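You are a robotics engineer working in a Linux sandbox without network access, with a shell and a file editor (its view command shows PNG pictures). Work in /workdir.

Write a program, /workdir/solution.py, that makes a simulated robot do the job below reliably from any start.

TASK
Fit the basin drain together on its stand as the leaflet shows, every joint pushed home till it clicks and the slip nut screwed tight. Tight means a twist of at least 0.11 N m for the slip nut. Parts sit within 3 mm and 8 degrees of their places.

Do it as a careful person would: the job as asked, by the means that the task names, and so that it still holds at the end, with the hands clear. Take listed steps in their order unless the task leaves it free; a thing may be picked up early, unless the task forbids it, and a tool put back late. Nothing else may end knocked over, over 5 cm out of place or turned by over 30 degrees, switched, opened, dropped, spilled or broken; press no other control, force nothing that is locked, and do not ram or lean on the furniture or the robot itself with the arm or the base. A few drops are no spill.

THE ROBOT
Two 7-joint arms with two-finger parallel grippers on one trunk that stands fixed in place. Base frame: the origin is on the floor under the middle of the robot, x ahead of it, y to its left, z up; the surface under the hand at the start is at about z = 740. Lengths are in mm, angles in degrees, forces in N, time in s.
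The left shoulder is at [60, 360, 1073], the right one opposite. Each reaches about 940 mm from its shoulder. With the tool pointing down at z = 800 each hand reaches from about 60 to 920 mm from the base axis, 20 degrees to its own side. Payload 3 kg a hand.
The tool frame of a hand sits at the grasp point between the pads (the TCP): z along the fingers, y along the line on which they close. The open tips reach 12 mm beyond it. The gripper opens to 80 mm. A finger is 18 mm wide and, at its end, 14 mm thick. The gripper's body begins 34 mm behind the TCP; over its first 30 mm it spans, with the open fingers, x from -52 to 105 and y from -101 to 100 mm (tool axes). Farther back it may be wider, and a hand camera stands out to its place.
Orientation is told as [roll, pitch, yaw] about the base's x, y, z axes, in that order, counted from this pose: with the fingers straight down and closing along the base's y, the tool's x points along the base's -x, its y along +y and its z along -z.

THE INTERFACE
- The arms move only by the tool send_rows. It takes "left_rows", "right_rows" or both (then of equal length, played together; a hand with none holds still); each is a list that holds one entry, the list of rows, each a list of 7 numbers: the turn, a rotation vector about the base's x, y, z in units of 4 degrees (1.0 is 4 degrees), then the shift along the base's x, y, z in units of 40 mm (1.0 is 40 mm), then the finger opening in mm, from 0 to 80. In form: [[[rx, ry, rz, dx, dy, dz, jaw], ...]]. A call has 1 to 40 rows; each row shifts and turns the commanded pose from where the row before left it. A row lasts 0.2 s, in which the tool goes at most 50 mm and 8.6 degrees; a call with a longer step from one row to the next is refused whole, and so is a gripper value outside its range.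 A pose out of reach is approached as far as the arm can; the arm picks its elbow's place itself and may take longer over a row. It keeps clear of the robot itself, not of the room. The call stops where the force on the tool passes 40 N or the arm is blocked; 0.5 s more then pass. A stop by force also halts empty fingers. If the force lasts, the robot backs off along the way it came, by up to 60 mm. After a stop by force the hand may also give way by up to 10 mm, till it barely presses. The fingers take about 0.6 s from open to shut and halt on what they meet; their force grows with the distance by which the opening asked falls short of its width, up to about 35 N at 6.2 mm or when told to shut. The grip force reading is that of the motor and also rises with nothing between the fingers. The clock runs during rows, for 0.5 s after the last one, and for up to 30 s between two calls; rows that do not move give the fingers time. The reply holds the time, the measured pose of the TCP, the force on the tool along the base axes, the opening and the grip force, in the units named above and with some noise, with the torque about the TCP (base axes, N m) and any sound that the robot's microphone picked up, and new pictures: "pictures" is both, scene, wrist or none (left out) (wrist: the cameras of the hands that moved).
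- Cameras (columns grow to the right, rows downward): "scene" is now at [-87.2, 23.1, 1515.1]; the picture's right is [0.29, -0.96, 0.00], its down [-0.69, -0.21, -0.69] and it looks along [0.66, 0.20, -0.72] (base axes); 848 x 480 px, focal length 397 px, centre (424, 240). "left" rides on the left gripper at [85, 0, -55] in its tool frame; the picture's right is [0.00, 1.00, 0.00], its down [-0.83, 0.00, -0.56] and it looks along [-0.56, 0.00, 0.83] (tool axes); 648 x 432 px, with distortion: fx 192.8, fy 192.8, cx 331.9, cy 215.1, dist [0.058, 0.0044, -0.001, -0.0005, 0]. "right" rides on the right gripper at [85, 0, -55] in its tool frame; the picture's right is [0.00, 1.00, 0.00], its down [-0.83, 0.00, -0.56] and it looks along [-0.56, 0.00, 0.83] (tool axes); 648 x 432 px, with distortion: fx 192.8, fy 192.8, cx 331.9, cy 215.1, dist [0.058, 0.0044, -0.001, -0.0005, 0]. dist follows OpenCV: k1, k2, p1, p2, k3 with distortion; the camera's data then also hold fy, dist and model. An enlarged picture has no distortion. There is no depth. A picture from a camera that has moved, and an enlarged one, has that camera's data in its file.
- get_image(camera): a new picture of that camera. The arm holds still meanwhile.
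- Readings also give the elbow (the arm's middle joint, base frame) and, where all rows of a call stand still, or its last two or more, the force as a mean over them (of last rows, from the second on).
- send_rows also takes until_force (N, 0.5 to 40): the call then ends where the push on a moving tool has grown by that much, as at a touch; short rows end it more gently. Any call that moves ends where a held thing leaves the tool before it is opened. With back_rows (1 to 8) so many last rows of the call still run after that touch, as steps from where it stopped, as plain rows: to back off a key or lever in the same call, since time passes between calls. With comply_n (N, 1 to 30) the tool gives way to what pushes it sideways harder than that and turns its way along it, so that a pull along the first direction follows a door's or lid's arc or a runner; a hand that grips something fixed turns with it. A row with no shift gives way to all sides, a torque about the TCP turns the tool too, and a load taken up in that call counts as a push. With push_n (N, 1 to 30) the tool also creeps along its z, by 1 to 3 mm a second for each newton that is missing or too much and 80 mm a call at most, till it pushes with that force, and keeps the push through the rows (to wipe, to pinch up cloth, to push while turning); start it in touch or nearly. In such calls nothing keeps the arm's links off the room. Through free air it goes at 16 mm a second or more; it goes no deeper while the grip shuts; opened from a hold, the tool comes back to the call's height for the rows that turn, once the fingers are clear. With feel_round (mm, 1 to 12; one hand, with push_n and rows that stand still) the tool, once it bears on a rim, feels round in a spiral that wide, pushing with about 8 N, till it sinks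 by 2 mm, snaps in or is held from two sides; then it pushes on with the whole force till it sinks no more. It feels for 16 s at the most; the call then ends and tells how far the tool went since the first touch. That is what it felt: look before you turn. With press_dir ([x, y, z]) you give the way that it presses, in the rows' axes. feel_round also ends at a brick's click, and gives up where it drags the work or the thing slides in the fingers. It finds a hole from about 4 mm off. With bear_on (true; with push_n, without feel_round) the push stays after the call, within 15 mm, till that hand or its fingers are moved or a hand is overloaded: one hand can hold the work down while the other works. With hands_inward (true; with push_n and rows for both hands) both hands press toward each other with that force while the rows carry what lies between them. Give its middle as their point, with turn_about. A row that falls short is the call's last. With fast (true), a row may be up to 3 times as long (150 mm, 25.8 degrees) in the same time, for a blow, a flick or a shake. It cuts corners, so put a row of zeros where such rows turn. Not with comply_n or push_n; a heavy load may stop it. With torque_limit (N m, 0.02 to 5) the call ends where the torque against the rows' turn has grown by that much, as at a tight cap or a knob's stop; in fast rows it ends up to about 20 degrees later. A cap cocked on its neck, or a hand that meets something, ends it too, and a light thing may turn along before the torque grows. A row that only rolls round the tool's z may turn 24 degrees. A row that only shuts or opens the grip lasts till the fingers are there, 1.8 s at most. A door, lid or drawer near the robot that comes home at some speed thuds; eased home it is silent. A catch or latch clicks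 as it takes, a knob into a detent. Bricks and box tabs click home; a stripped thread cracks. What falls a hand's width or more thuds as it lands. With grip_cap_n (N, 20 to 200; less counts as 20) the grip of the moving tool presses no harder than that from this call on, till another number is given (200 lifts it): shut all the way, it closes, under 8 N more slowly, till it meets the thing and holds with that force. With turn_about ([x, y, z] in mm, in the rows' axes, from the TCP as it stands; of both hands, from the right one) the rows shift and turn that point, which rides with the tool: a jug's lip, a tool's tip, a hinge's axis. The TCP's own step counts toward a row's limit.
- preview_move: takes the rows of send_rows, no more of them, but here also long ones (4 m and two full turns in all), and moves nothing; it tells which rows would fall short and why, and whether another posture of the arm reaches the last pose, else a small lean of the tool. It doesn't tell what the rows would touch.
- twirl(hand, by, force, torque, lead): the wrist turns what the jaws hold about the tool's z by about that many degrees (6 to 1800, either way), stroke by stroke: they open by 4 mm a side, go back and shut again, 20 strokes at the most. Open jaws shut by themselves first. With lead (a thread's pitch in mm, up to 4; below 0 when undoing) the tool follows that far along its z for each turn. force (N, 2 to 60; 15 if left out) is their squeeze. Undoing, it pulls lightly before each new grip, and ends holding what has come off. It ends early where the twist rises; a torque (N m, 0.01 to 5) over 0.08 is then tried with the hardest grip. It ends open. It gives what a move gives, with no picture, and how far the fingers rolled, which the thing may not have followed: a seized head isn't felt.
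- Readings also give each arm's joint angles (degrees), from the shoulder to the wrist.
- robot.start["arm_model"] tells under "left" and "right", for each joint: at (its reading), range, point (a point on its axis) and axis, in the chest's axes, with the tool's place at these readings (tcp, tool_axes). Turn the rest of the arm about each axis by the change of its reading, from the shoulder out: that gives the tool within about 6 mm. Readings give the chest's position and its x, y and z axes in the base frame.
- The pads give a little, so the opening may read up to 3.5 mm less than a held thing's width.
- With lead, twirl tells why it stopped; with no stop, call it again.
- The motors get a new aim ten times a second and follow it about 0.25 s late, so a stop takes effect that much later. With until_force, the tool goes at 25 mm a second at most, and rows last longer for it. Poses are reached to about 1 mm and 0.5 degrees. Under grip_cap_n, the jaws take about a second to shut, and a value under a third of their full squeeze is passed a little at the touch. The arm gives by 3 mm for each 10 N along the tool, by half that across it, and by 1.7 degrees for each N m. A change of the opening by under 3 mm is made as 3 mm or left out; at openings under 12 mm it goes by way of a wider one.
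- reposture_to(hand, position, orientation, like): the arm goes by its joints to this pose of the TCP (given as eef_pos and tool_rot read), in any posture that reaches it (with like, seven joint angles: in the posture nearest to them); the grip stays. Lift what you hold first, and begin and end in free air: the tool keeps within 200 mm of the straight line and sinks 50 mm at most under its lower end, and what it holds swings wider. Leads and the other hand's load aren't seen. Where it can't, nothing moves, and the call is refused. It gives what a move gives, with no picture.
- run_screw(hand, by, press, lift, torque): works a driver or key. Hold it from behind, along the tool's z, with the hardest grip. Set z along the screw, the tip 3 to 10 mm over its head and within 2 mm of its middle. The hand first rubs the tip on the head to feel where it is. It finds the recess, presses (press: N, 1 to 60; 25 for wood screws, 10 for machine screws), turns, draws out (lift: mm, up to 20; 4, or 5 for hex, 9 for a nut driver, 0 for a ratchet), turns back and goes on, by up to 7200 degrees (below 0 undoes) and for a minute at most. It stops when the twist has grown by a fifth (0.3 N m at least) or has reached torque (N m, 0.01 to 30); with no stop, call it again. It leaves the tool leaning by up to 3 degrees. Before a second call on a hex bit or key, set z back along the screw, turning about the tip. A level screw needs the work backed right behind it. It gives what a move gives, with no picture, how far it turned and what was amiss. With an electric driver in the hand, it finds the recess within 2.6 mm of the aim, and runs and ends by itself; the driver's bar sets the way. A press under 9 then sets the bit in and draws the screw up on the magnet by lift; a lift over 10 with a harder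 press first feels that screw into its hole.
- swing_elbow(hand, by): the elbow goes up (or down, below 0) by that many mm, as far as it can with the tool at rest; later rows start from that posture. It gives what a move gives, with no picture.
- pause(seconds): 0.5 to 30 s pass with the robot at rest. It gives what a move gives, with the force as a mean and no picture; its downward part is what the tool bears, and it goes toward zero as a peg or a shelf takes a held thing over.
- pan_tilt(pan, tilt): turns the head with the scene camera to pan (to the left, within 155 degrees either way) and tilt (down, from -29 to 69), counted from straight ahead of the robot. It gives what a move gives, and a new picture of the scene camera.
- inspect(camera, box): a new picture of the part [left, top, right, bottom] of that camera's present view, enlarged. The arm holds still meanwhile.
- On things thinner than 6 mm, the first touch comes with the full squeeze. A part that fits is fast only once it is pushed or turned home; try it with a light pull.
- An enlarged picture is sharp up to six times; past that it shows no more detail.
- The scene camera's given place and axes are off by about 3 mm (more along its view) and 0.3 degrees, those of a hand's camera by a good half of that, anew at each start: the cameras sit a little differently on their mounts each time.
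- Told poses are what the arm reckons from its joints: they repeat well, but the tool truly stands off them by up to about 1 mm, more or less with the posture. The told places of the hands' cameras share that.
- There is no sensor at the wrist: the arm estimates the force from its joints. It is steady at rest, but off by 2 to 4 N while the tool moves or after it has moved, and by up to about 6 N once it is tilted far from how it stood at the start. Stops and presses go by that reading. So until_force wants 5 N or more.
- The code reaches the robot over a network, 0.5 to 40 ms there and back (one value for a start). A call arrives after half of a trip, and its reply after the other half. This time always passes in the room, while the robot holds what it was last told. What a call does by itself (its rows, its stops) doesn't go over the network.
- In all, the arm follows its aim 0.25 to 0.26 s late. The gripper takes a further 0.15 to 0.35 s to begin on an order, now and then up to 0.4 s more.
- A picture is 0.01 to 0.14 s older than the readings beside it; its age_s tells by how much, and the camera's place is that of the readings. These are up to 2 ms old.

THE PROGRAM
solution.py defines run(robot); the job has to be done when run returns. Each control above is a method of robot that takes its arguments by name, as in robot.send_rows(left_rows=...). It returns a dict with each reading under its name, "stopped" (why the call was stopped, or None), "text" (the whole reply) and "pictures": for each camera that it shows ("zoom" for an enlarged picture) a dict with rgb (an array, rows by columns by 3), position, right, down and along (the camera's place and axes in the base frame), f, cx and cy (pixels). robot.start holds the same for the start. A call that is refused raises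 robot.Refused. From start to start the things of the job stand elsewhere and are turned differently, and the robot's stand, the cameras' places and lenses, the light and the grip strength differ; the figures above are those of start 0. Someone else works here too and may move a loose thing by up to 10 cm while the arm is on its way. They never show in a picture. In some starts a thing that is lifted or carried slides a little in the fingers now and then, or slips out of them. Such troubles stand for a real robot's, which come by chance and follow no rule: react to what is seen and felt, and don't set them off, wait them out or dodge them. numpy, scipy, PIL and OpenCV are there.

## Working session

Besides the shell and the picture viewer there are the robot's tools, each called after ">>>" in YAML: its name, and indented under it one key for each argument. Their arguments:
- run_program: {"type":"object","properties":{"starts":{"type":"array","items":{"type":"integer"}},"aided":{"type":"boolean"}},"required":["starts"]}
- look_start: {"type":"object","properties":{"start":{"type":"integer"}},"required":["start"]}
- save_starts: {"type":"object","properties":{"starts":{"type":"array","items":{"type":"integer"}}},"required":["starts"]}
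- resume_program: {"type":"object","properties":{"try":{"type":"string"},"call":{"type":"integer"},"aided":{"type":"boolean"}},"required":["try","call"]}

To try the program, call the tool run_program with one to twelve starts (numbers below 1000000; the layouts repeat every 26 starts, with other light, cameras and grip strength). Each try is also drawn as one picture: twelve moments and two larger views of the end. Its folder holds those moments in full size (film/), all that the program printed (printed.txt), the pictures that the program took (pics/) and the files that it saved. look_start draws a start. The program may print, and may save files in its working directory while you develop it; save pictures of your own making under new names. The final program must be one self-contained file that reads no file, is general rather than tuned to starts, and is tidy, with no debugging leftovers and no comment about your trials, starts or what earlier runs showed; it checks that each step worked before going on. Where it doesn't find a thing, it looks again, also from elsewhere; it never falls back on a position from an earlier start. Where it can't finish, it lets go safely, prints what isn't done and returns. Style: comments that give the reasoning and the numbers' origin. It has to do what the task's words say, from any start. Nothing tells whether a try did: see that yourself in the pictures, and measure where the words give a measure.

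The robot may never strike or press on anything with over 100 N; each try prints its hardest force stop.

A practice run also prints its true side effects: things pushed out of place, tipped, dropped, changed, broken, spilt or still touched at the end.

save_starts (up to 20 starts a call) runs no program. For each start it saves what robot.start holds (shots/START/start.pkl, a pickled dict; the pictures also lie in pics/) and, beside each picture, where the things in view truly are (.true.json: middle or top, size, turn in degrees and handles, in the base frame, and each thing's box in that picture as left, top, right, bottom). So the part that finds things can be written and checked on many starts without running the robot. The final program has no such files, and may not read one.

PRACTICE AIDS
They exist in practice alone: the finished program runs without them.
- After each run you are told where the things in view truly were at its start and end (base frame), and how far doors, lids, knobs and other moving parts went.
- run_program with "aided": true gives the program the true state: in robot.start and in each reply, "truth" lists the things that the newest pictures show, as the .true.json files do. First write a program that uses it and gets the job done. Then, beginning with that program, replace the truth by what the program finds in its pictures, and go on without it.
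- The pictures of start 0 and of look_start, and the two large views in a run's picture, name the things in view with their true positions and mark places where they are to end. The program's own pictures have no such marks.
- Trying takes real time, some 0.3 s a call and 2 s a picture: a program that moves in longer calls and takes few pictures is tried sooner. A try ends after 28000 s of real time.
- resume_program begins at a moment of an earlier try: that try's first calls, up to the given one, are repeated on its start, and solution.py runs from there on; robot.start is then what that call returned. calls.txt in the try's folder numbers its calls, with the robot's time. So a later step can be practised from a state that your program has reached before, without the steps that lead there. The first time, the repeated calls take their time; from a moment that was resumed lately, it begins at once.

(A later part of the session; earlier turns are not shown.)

View /tmp/a.png

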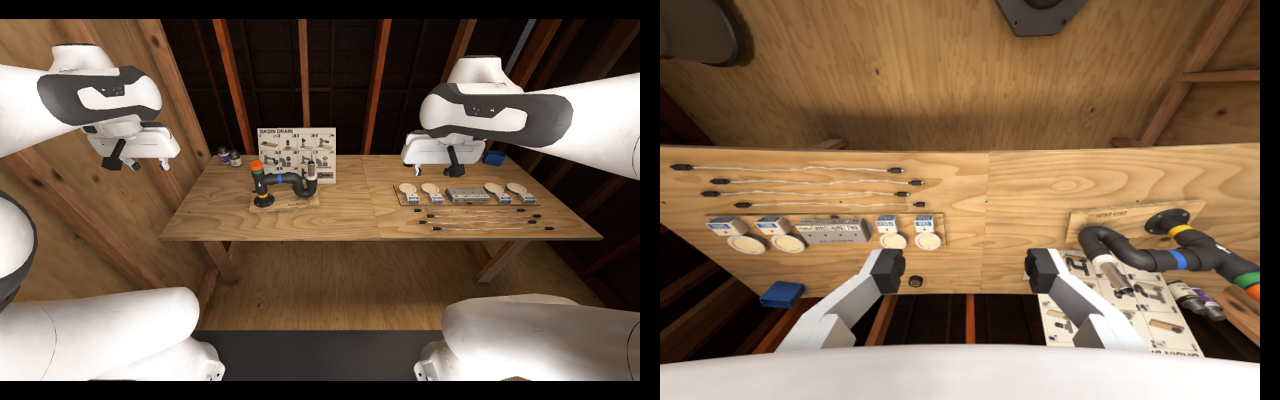

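```bash
cd /workdir/dev; cat mk.sh; ./mk.sh a_geom.py b_arm.py c_vision.py d_plan.py e_job.py; wc /workdir/solution.py; cd /workdir; python3 -m pyflakes solution.py 2>&1 | head; grep -n -i -E "trial|start [0-9]|starts|run [0-9]|debug|truth|open\(|pickle|imwrite|save|earlier run|sweep|layout" solution.py | head -40; grep -n "print" solution.py
```

```text
#!/bin/bash
# usage: mk.sh files... -> solution.py
cd /workdir/dev; cat "$@" > ../solution.py
  2032  13940 107460 /workdir/solution.py
python3.13: No module named pyflakes
117:    def bend(self, middle, u, v, sweep, angle, radius):
118:        """A pipe on an arc of radius sweep that starts at middle + sweep * u and turns toward v."""
120:            return middle + sweep * (np.cos(t) * u + np.sin(t) * v), np.cos(t) * v - np.sin(t) * u
124:            self.rods = np.vstack([self.rods, [*p, *a, 0.14 * sweep, radius - 0.5, 0]])
275:    """z runs up the stack and x along the branch, which sweeps down into it, as the leaflet's arrow does."""
1052:    def starts(hand, way):
1075:        starts_of = functools.cache(functools.partial(starts, way=way))
1083:                tools, doubts = starts_of(hand)
1099:    def sweep(Q):
1103:    ends, spare = sweep(np.array([start, goal]))
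1106:        spots, gaps = sweep(np.linspace(a, b, 3 + int(np.abs(b - a).max() / 1.5)))
1211:        self.heard += ''.join(line for line in reply['text'].splitlines() if line.startswith('heard'))
2030:            print(f'Stopped, as {trouble}.  Not done:', '; '.join(words for words, _ in steps[done:]))
```

```bash
cd /workdir; ls runs | tail -5; ls dev
```

```text
038_start150
038_start151
038_start152
038_start153
038_start154
a_geom.py
b_arm.py
bak1
basic.py
both.sh
c1.py
c2.py
c3.pkl
c3.py
c4.py
c5.py
c_vision.old
c_vision.py
cases.pkl
cases.py
d1.py
d2.py
d3.py
d4.py
d5.py
d6.py
d_plan.old
d_plan.py
e1.py
e_job.old
e_job.py
ed.py
f_dev.py
g1.py
g2.py
g3.py
g4.py
g5.py
g6.py
geo0.py
h1.py
h2.py
h3.py
kin.txt
l.sh
last.sh
lg.sh
lib.py
look_new.pkl
look_old.pkl
m.png
m0.png
m1.png
m2.png
mk.sh
mkd.sh
mont.py
o1.png
o1.py
o1.txt
o2.png
o2.py
o2.txt
o3.png
o3.py
o4.png
o4.py
off.py
p1.py
rec.py
s1.py
s2.py
s3.py
s4.py
s5.py
st1.py
st2.py
state_110.pkl
stop.py
summ.py
t2.py
t3.py
t4.py
t5.py
t6.py
t_arm.py
t_cmp.py
t_drop.py
t_false.py
t_hold.py
t_kin.py
t_look.py
t_part.py
t_plan.py
t_survey.py
tq.sh
x.py
x1.py
x2.py
x3.py
x4.py
x5.py
x6.py
x7.py
```

```bash
cd /workdir; sed -n 1,420p solution.py
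```

```text
"""Fit the basin drain together on its stand, in the order of the leaflet.

Lengths are in mm, angles in degrees, forces in N.  A pose is a 4 x 4 matrix in the base frame.
"""
import contextlib
import functools

import cv2
import numpy as np
from scipy.spatial.distance import cdist
from scipy.spatial.transform import Rotation

EX, EY, EZ = np.eye(3)
BENCH_Z = 740.0
TOOL_DOWN = np.diag([-1.0, 1.0, -1.0])  # the tool's axes at roll = pitch = yaw = 0


# ------------------------------------------------------------------------------------------ poses

def pose(R=np.eye(3), p=(0.0, 0.0, 0.0)):
    T = np.eye(4)
    T[:3, :3], T[:3, 3] = R, p
    return T


def shift(p):
    return pose(p=p)


def turn(axis, angle, about=np.zeros(3)):
    R = Rotation.from_rotvec(np.asarray(axis) * angle, degrees=True).as_matrix()
    return pose(R, about - R @ about)


def moved(T, d):
    """T (one pose or many) shifted by d in the base frame."""
    T = T.copy()
    T[..., :3, 3] += d
    return T


def place(T, P):
    """The points P, given in the frame T (one pose or many), in the base frame."""
    return P @ np.swapaxes(T[..., :3, :3], -1, -2) + T[..., None, :3, 3]


def unit(v):
    return v / (np.linalg.norm(v, axis=-1, keepdims=True) + 1e-12)


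def square_to(a):
    """Two unit vectors square to a and to each other."""
    u = unit(np.cross(a, EX if abs(a[0]) < 0.9 else EY))
    return u, np.cross(a, u)


def between(a, b):
    return float(np.degrees(np.arctan2(np.linalg.norm(np.cross(a, b)), a @ b)))


def gap(A, B):
    """The shift and the rotation vector that take the pose A to B."""
    return B[:3, 3] - A[:3, 3], Rotation.from_matrix(B[:3, :3] @ A[:3, :3].T).as_rotvec(degrees=True)


def heading(v):
    return float(np.degrees(np.arctan2(v[1], v[0])))


inv = np.linalg.inv
norm = np.linalg.norm


# ----------------------------------------------------------------------------------------- shapes

class Shape:
    """A union of cylinders and boxes, with the edges that a camera can see on it."""

    def __init__(self):
        self.rods = np.zeros((0, 9))   # middle, axis, half length, radius, bore
        self.boxes = []                # pose, half sizes
        self.edges = np.zeros((0, 6))  # a point on a sharp edge, the edge's direction
        self.limbs = np.zeros((0, 7))  # a point on the axis of a round stretch, that axis, radius

    def ring(self, middle, axis, radius):
        t = np.linspace(0, 2 * np.pi, int(max(10, 1.5 * radius)), endpoint=False)
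        u, v = square_to(axis)
        out = np.outer(np.cos(t), u) + np.outer(np.sin(t), v)
        self.edges = np.vstack([self.edges, np.hstack([middle + radius * out, np.cross(axis, out)])])
        return self

    def lines(self, *corners, shut=True, step=6.0):
        corners = np.array(corners, float)
        for a, b in zip(corners, np.roll(corners, -1, 0) if shut else corners[1:]):
            n = int(norm(b - a) / step)
            points = a + np.outer((np.arange(n) + 0.5) / n, b - a)
            self.edges = np.vstack([self.edges, np.hstack([points, np.tile(unit(b - a), (n, 1))])])
        return self

    def rings(self, *levels):
        """Rings round the z axis, each given as (z, radius)."""
        for z, radius in levels:
            self.ring(z * EZ, EZ, radius)
        return self

    def tube(self, axis, start, end, radius, at=(0.0, 0.0, 0.0), rims=True, bore=0.0):
        """A cylinder along axis through the point at; one can see through its bore."""
        at = np.array(at, float)
        self.rods = np.vstack([self.rods, [*(at + axis * (start + end) / 2), *axis, (end - start) / 2, radius, bore]])
        n = max(1, int((end - start) / 4))
        for s in start + (end - start) * (np.arange(n) + 0.5) / n:
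            self.limbs = np.vstack([self.limbs, [*(at + axis * s), *axis, radius]])
        for s in (start, end) if rims else ():
            self.ring(at + axis * s, axis, radius)
        return self

    def bend(self, middle, u, v, sweep, angle, radius):
        """A pipe on an arc of radius sweep that starts at middle + sweep * u and turns toward v."""
        def station(t):
            return middle + sweep * (np.cos(t) * u + np.sin(t) * v), np.cos(t) * v - np.sin(t) * u

        for t in np.radians(np.arange(7.5, angle, 15.0)):  # thinner, so as not to hide the true outline
            p, a = station(t)
            self.rods = np.vstack([self.rods, [*p, *a, 0.14 * sweep, radius - 0.5, 0]])
        for t in np.radians(np.arange(3.0, angle, 6.0)):
            p, a = station(t)
            self.limbs = np.vstack([self.limbs, [*p, *a, radius]])
        return self

    def box(self, low, high):
        low, high = np.array(low, float), np.array(high, float)
        self.boxes = self.boxes + [(shift((low + high) / 2), (high - low) / 2)]
        return self

    def at(self, T):
        """This shape, put at the pose T."""
        s = Shape()
        for name in ('rods', 'edges', 'limbs'):
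            a = getattr(self, name)
            setattr(s, name, np.hstack([place(T, a[:, :3]), a[:, 3:6] @ T[:3, :3].T, a[:, 6:]]))
        s.boxes = [(T @ B, half) for B, half in self.boxes]
        return s

    def __add__(self, other):
        s = Shape()
        for name in ('rods', 'edges', 'limbs'):
            setattr(s, name, np.vstack([getattr(self, name), getattr(other, name)]))
        s.boxes = self.boxes + other.boxes
        return s

    def hulls(self, n=16):
        """For each cylinder and box, points whose convex hull it is."""
        t = np.linspace(0, 2 * np.pi, n, endpoint=False)
        out = []
        for rod in self.rods:
            u, v = square_to(rod[3:6])
            circle = rod[:3] + rod[7] * (np.outer(np.cos(t), u) + np.outer(np.sin(t), v))
            out.append(np.vstack([circle - rod[3:6] * rod[6], circle + rod[3:6] * rod[6]]))
        signs = np.array([[i, j, k] for i in (-1, 1) for j in (-1, 1) for k in (-1, 1)])
        return out + [place(B, signs * half) for B, half in self.boxes]

    def skin(self):
        """Points spread over the surface: the hulls, and a circle half way along each long cylinder."""
        hulls = self.hulls(10)
        return np.vstack(hulls + [(hull[:10] + hull[10:]) / 2 for hull, rod in zip(hulls, self.rods) if rod[6] > 20])

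    def distance(self, P):
        """How far the points P (n x 3) lie outside the shape; below 0 inside."""
        d = np.full(len(P), 1e3)
        if len(self.rods):
            c, a = self.rods[:, :3], self.rods[:, 3:6]
            z = P @ a.T - (c * a).sum(1)
            out = np.sqrt(np.maximum((P * P).sum(1)[:, None] - 2 * P @ c.T + (c * c).sum(1) - z * z, 0)) - self.rods[:, 7]
            z = np.abs(z) - self.rods[:, 6]
            d = (np.hypot(np.maximum(out, 0), np.maximum(z, 0)) + np.minimum(np.maximum(out, z), 0)).min(1)
        for B, half in self.boxes:
            q = np.abs((P - B[:3, 3]) @ B[:3, :3]) - half
            d = np.minimum(d, norm(np.maximum(q, 0), axis=1) + np.minimum(q.max(1), 0))
        return d

    def hides(self, P, eye):
        """Which of the points P the shape hides from the eye (0.2 mm is pared off, so not its own edges)."""
        ray = eye - P
        hidden = np.zeros(len(P), bool)
        if len(self.rods):
            a, half, r = self.rods[:, 3:6], self.rods[:, 6] - 0.2, self.rods[:, 7] - 0.2
            w = P[:, None] - self.rods[:, :3]
            z, dz = (w * a).sum(2), ray @ a.T + 1e-9
            A = (ray * ray).sum(1)[:, None] - dz * dz + 1e-9
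            B = (w * ray[:, None]).sum(2) - z * dz
            C = (w * w).sum(2) - z * z  # along the ray, the squared distance from the axis is A t t + 2 B t + C
            disc = B * B - A * (C - r * r)
            root = np.sqrt(np.maximum(disc, 0))
            t0, t1 = (-half - z) / dz, (half - z) / dz
            enter = np.maximum(np.maximum((-B - root) / A, np.minimum(t0, t1)), 0)
            leave = np.minimum(np.minimum((-B + root) / A, np.maximum(t0, t1)), 1)
            widest = np.maximum(enter * (A * enter + 2 * B), leave * (A * leave + 2 * B)) + C
            hidden = ((disc > 0) & (enter < leave) & (widest > (self.rods[:, 8] + 0.2) ** 2)).any(1)
        for B, half in self.boxes:
            q, d = (P - B[:3, 3]) @ B[:3, :3], ray @ B[:3, :3] + 1e-9
            t0, t1 = (0.2 - half - q) / d, (half - 0.2 - q) / d
            hidden |= np.maximum(np.minimum(t0, t1).max(1), 0) < np.minimum(np.maximum(t0, t1).min(1), 1)
        return hidden

    def outline(self, eye):
        """The edge points seen from the eye, and at each the direction across its edge and the line of sight."""
        c, a, r = self.limbs[:, :3], self.limbs[:, 3:6], self.limbs[:, 6:]
        w = eye - c
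        w = w - a * (w * a).sum(1, keepdims=True)
        k = np.minimum(r / (norm(w, axis=1, keepdims=True) + 1e-9), 1)
        toward, side = k * unit(w), np.sqrt(1 - k * k) * np.cross(a, unit(w))
        sharp = self.edges[:, :3]
        P = np.vstack([sharp, c + r * (toward + side), c + r * (toward - side)])
        across = np.vstack([unit(np.cross(self.edges[:, 3:], sharp - eye)), toward + side, toward - side])
        seen = ~self.hides(P, eye)
        return P[seen], across[seen]


# ------------------------------------------------------------------------------------------ parts
# All sizes were measured in enlarged pictures of the hands' cameras.

HUB, SOCKET = 28.3, 18.0  # a fitting's outer radius, and how deep a pipe sits in it


class Part:
    """shape, face (what of it bears its colour) and rests (its ways to lie or stand) are in the part's own frame.

    holds: where the pads can take it, as (point, axis, width).  A round part looks the same when
    spun about its z, a reversible one also when turned end for end.
    """

    def __init__(self, shape, colour, holds, rests, is_round=True, reversible=False, face=None):
        self.shape, self.colour, self.holds, self.face = shape, colour, holds, face or shape
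        self.is_round, self.reversible = is_round, reversible
        self.skin = self.face.skin()
        self.middle = (self.skin.min(0) + self.skin.max(0)) / 2
        self.size = float(norm(shape.skin() - self.middle, axis=1).max())
        self.rests = []
        for rest in rests:  # on the bench, with its middle over the origin
            low = min(place(rest, h)[:, 2].min() for h in shape.hulls(48))
            x, y, _ = rest[:3, :3] @ self.middle
            self.rests.append(shift([-x, -y, BENCH_Z - low]) @ rest)

    def nearest(self, T, near):
        """Of the poses in which the part looks as at T, the one that is turned least from near."""
        if not self.is_round:
            return T
        was, now = near[:3, 2], T[:3, 2] * (-1 if self.reversible and T[:3, 2] @ near[:3, 2] < 0 else 1)
        axis = unit(np.cross(was, now) + 1e-9 * near[:3, 0])
        return pose(turn(axis, between(was, now))[:3, :3] @ near[:3, :3], T[:3, 3])

    def lies(self, step):
        """Its rests, each turned about the vertical in steps of that many degrees as far as that makes a difference."""
        out = []
        for rest in self.rests:
            span = step if self.is_round and abs(rest[2, 2]) > 0.9 else 180 if self.reversible else 360
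            out.append(np.array([turn(EZ, a) @ rest for a in np.linspace(0, span, round(span / step), endpoint=False)]))
        return out


UPRIGHT, UPSIDE_DOWN, ON_SIDE, ON_OTHER_SIDE = np.eye(4), turn(EX, 180), turn(EX, 90), turn(EX, -90)
ANY_WAY = [UPRIGHT, UPSIDE_DOWN, ON_SIDE]


def make_pipe(length, colour):
    h = length / 2
    shape = Shape().tube(EZ, -h + 1.2, h - 1.2, 24.13, bore=20.2)
    for side in (-1, 1):  # the band's edge, and the chamfered end
        shape.rings((8 * side, 24.18), (h * side, 22.8), (h * side, 20.2))
    spots = sorted({side * (h - back) for side in (-1, 1) for back in (13, 22, 34) if back < h})
    return Part(shape, colour, [(z * EZ, EZ, 48.0) for z in spots], [UPRIGHT, ON_SIDE], reversible=True)


def make_tee():
    """z runs up the stack and x along the branch, which sweeps down into it, as the leaflet's arrow does."""
    shape = Shape().tube(EZ, -33, 33, 25.5, rims=False).bend(np.array([40.0, 0, -32]), EZ, -EX, 39.2, 90, 24.1)
    shape.tube(EZ, -55, -33, HUB).tube(EZ, 33, 55, HUB).tube(EX, 40, 62, HUB, at=7.2 * EZ)
    shape.ring(-55 * EZ, EZ, 24.6).ring(55 * EZ, EZ, 24.6).ring(np.array([62, 0, 7.2]), EX, 24.6)
    holds = [(z * EZ, EZ, 2 * HUB) for z in (46, 53, -46)] + [(np.array([52, 0, 7.2]), EX, 2 * HUB), (7 * EZ, EZ, 51.0)]
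    return Part(shape, 'black', holds, [UPRIGHT, ON_SIDE, ON_OTHER_SIDE, UPSIDE_DOWN, turn(EY, 90)], is_round=False)


def make_trap():
    """The origin is the middle of the outlet's mouth, x leads into it, z is up when it is fitted."""
    down, up = 49.3 * EX, 117.0 * EX
    shape = Shape().tube(EX, 0, 21.7, HUB).ring(np.zeros(3), EX, 24.6)
    shape.bend(np.array([20.6, 0, -28.7]), EZ, EX, 28.7, 90, 24.2).tube(EZ, -70.2, -28.7, 24.2, at=down, rims=False)
    shape.tube(EZ, -69.5, -55.5, 27.9, at=down).bend(np.array([83.15, 0, -70.2]), -EX, -EZ, 33.85, 180, 24.2)
    shape.tube(EZ, -70.2, -43.8, 24.2, at=up, rims=False).tube(EZ, -43.8, -22.1, HUB, at=up).ring(up - 22.1 * EZ, EZ, 24.6)
    return Part(shape, 'black', [(9 * EX, EX, 2 * HUB)], [ON_OTHER_SIDE, ON_SIDE], is_round=False)


FLANGE = Shape().tube(EZ, 20.5, 26, 51.8).tube(EZ, 26, 47, 28.5).ring(47 * EZ, EZ, 24.3)


def make_stand(fitted=Shape()):
    """The origin lies on the bench under the flange, x runs along the board."""
    board = Shape().box([-70, -65, 0], [275, 65, 20]).lines([-70, -65, 20], [275, -65, 20], [275, 65, 20], [-70, 65, 20])
    for x, y in ((30, 30), (30, -30), (-30, 30), (-30, -30)):  # the washers
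        board.ring(np.array([x, y, 27.0]), EZ, 5.3)
    return Part(FLANGE + board + fitted, 'black', [], [UPRIGHT], face=FLANGE)


def make_leaflet():
    """A 420 x 297 sheet that leans back on an easel; the origin is the middle of its foot.

    It is found by its lower part, as its top is out of the pictures.
    """
    lean = turn(EY, 27)
    sheet = Shape().box([0, -210, 0], [1, 210, 120]).lines([0, -210, 120], [0, -210, 0], [0, 210, 0], [0, 210, 120], shut=False)
    easel = Shape().box([1, -210, 16], [30, 210, 297]).at(lean).box([60, -210, 0], [193, 210, 110])
    return Part(sheet.at(lean) + easel, 'grey', [], [UPRIGHT], is_round=False, face=sheet.at(lean))


def make_adapter():
    """From the bottom up: the ledge on which the tailpiece stops, the spigot, the collar and the thread."""
    shape = Shape().tube(EZ, 0, 6.4, 22.5, rims=False, bore=14.2).rings((0, 14.2), (6.4, 14.2), (6.4, 16.35))
    shape.limbs = shape.limbs[:0]
    shape.tube(EZ, 1.2, 19.7, 24.1, bore=16.4).tube(EZ, 19.7, 31.2, 27.3, bore=16.4)
    shape.tube(EZ, 31.2, 45.5, 21.8, rims=False, bore=16.4).rings((46, 19.8), (46, 17.8), (44.2, 16.35))
    holds = [(z * EZ, EZ, 54.6) for z in (29.5, 31.5)] + [(z * EZ, EZ, 42.8) for z in (43.5, 45.5)]
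    return Part(shape, 'black', holds, ANY_WAY)


def make_cap():
    """It has a seam below its chamfered top."""
    shape = Shape().tube(EZ, 0, 19.5, 27.6).ring(0 * EZ, EZ, 24.3).ring(16.3 * EZ, EZ, 27.6).ring(20.2 * EZ, EZ, 26.8)
    return Part(shape, 'orange', [(z * EZ, EZ, 55.2) for z in (6, 14)], ANY_WAY)


PARTS = {
    'stand': make_stand(),
    'leaflet': make_leaflet(),
    'medium pipe': make_pipe(76, 'yellow'),
    'tee': make_tee(),
    'long pipe': make_pipe(100, 'blue'),
    'trap': make_trap(),
    'adapter': make_adapter(),
    'tailpiece': Part(Shape().tube(EZ, -55, 55, 16.0, bore=13.7).rings((-55, 13.7), (55, 13.7)), 'chrome',
                      [(z * EZ, EZ, 32.0) for z in (-40, -25, 25, 40)], [UPRIGHT, ON_SIDE], reversible=True),
    'slip nut': Part(Shape().tube(EZ, 0, 15.8, 26.7).ring(15.8 * EZ, EZ, 16.7).ring(0 * EZ, EZ, 21.7), 'white',
                     [(z * EZ, EZ, 54.0) for z in (2.3, 13.5)], ANY_WAY),
    'short pipe': make_pipe(58, 'green'),
    'cap': make_cap(),
}


# ------------------------------------------------------------------------------------------- arms

HAND_CAMERA, PADS = np.array([85.0, 0, -55]), 4 * EZ  # in the tool frame: the camera, and the middle between the pads


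def hand_balls(opening):
    """The hand as balls (x, y, z, radius) in the tool frame.

    The sizes come from pictures of one hand taken by the other.  The radii include the room wanted:
    about 1.5 mm at the fingers and 4 mm elsewhere.
    """
    w = opening / 2
    pads = [(x, s * (w + y), z, r) for s in (-1, 1)
            for x, y, z, r in [(x, 7.5, z, 8.0) for x in (-3, 3) for z in (0, 7)] + [(-7, 7.5, 11, 3.5), (7, 7.5, 11, 3.5)]]
    pads += [(x, s * (w + 1.5), 12.5, 1.5) for s in (-1, 1) for x in (-6, 0, 6)]  # their sharp inner edges
    links = [(x, s * (w + y), z, 9.0) for s in (-1, 1) for x in (-3, 3) for y, z in ((14, -11), (20, -20), (20, -30))]
    palm = [(x, y, -40, 10.0) for x in (-12, 0, 12) for y in np.linspace(-96, 96, 17)]
    body = [(0, y, z, 25.0) for y in np.linspace(-84, 84, 7) for z in (-62, -92)]
    camera = [(92, 0, -66, 26.0), (68, 0, -78, 13.0), (46, 0, -86, 13.0)]
    back = [(-41, y, z, 15.0) for y in (-5, 5) for z in (-54, -71)]
    wrist = [(0, 0, z, 52.0) for z in range(-140, -280, -32)] + [(0, y, -132, 32.0) for y in (-64, 64)]
    return np.array(pads + links + palm + body + camera + back + wrist, float)


def hand_shape(opening):
    """What of the hand stands in its camera's way, in the tool frame."""
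    w = opening / 2
    shape = Shape().box([-19, -103, -60], [19, 103, -32.5])
    for s in (-1, 1):
        shape.box([-10.5, min(s * w, s * (w + 16.5)), -6.5], [10.5, max(s * w, s * (w + 16.5)), 14.5])
        shape.box([-12, min(s * (w + 7), s * (w + 28)), -34], [12, max(s * (w + 7), s * (w + 28)), -5])
    return shape


def finger_edges(opening):
    """The edges that the camera sees at the fingertips: round the white strip behind each pad, and the pad's heel."""
    shape = Shape()
    for s in (-1, 1):
        pad, strip, back = s * (opening / 2 + np.array([2, 9.0, 14]))
        shape.lines([9.5, pad, 9.8], [9.5, back, 9.8], [9.5, back, -4.4], shut=False, step=2.7)
        shape.lines([9.5, strip, 9.8], [9.5, strip, -4.4], [-8.5, strip, -4.4], shut=False, step=2.7)
    return shape


class Arm:
    """The kinematics of one arm, from robot.start['arm_model'].  Everything works on many postures at once."""

    def __init__(self, model, chest):
        self.zero = np.radians(model['at'])
        self.limits = np.array(model['range'], float)
        self.limits += [5, -5]
        self.limits[3, 0] = 36  # the elbow is stretched at 27 degrees, and the arm feels little there
        self.axes = unit(np.array(model['axis'], float)) @ chest[:3, :3].T
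        self.points = place(chest, np.array(model['point'], float))
        self.tool = chest @ pose(Rotation.from_matrix(np.array(model['tool_axes']).T).as_matrix(), model['tcp'])
        self.skew = np.array([np.cross(a, -np.eye(3)) for a in self.axes])
        self.whim = np.zeros((3, 3))  # a cost on the tool's axes, changed so as not to fail the same way again

    def chain(self, Q):
        """The tool's poses, and each joint's axis and a point on it."""
        n = len(Q)
        R, t = np.tile(np.eye(3), (n, 1, 1)), np.zeros((n, 3))
        axes, points = np.empty((n, 7, 3)), np.empty((n, 7, 3))
        for i, a in enumerate((np.radians(Q) - self.zero).T[:, :, None, None]):
            axes[:, i], points[:, i] = R @ self.axes[i], R @ self.points[i] + t
            R = R @ (np.eye(3) + np.sin(a) * self.skew[i] + (1 - np.cos(a)) * (self.skew[i] @ self.skew[i]))
            t = points[:, i] - R @ self.points[i]
        T = np.tile(np.eye(4), (n, 1, 1))
        T[:, :3, :3], T[:, :3, 3] = R, t
        return T @ self.tool, axes, points

    def strain(self, Q):
        """How awkward postures are (near a joint's end, elbow swung out or stretched), and the slope of that."""
```

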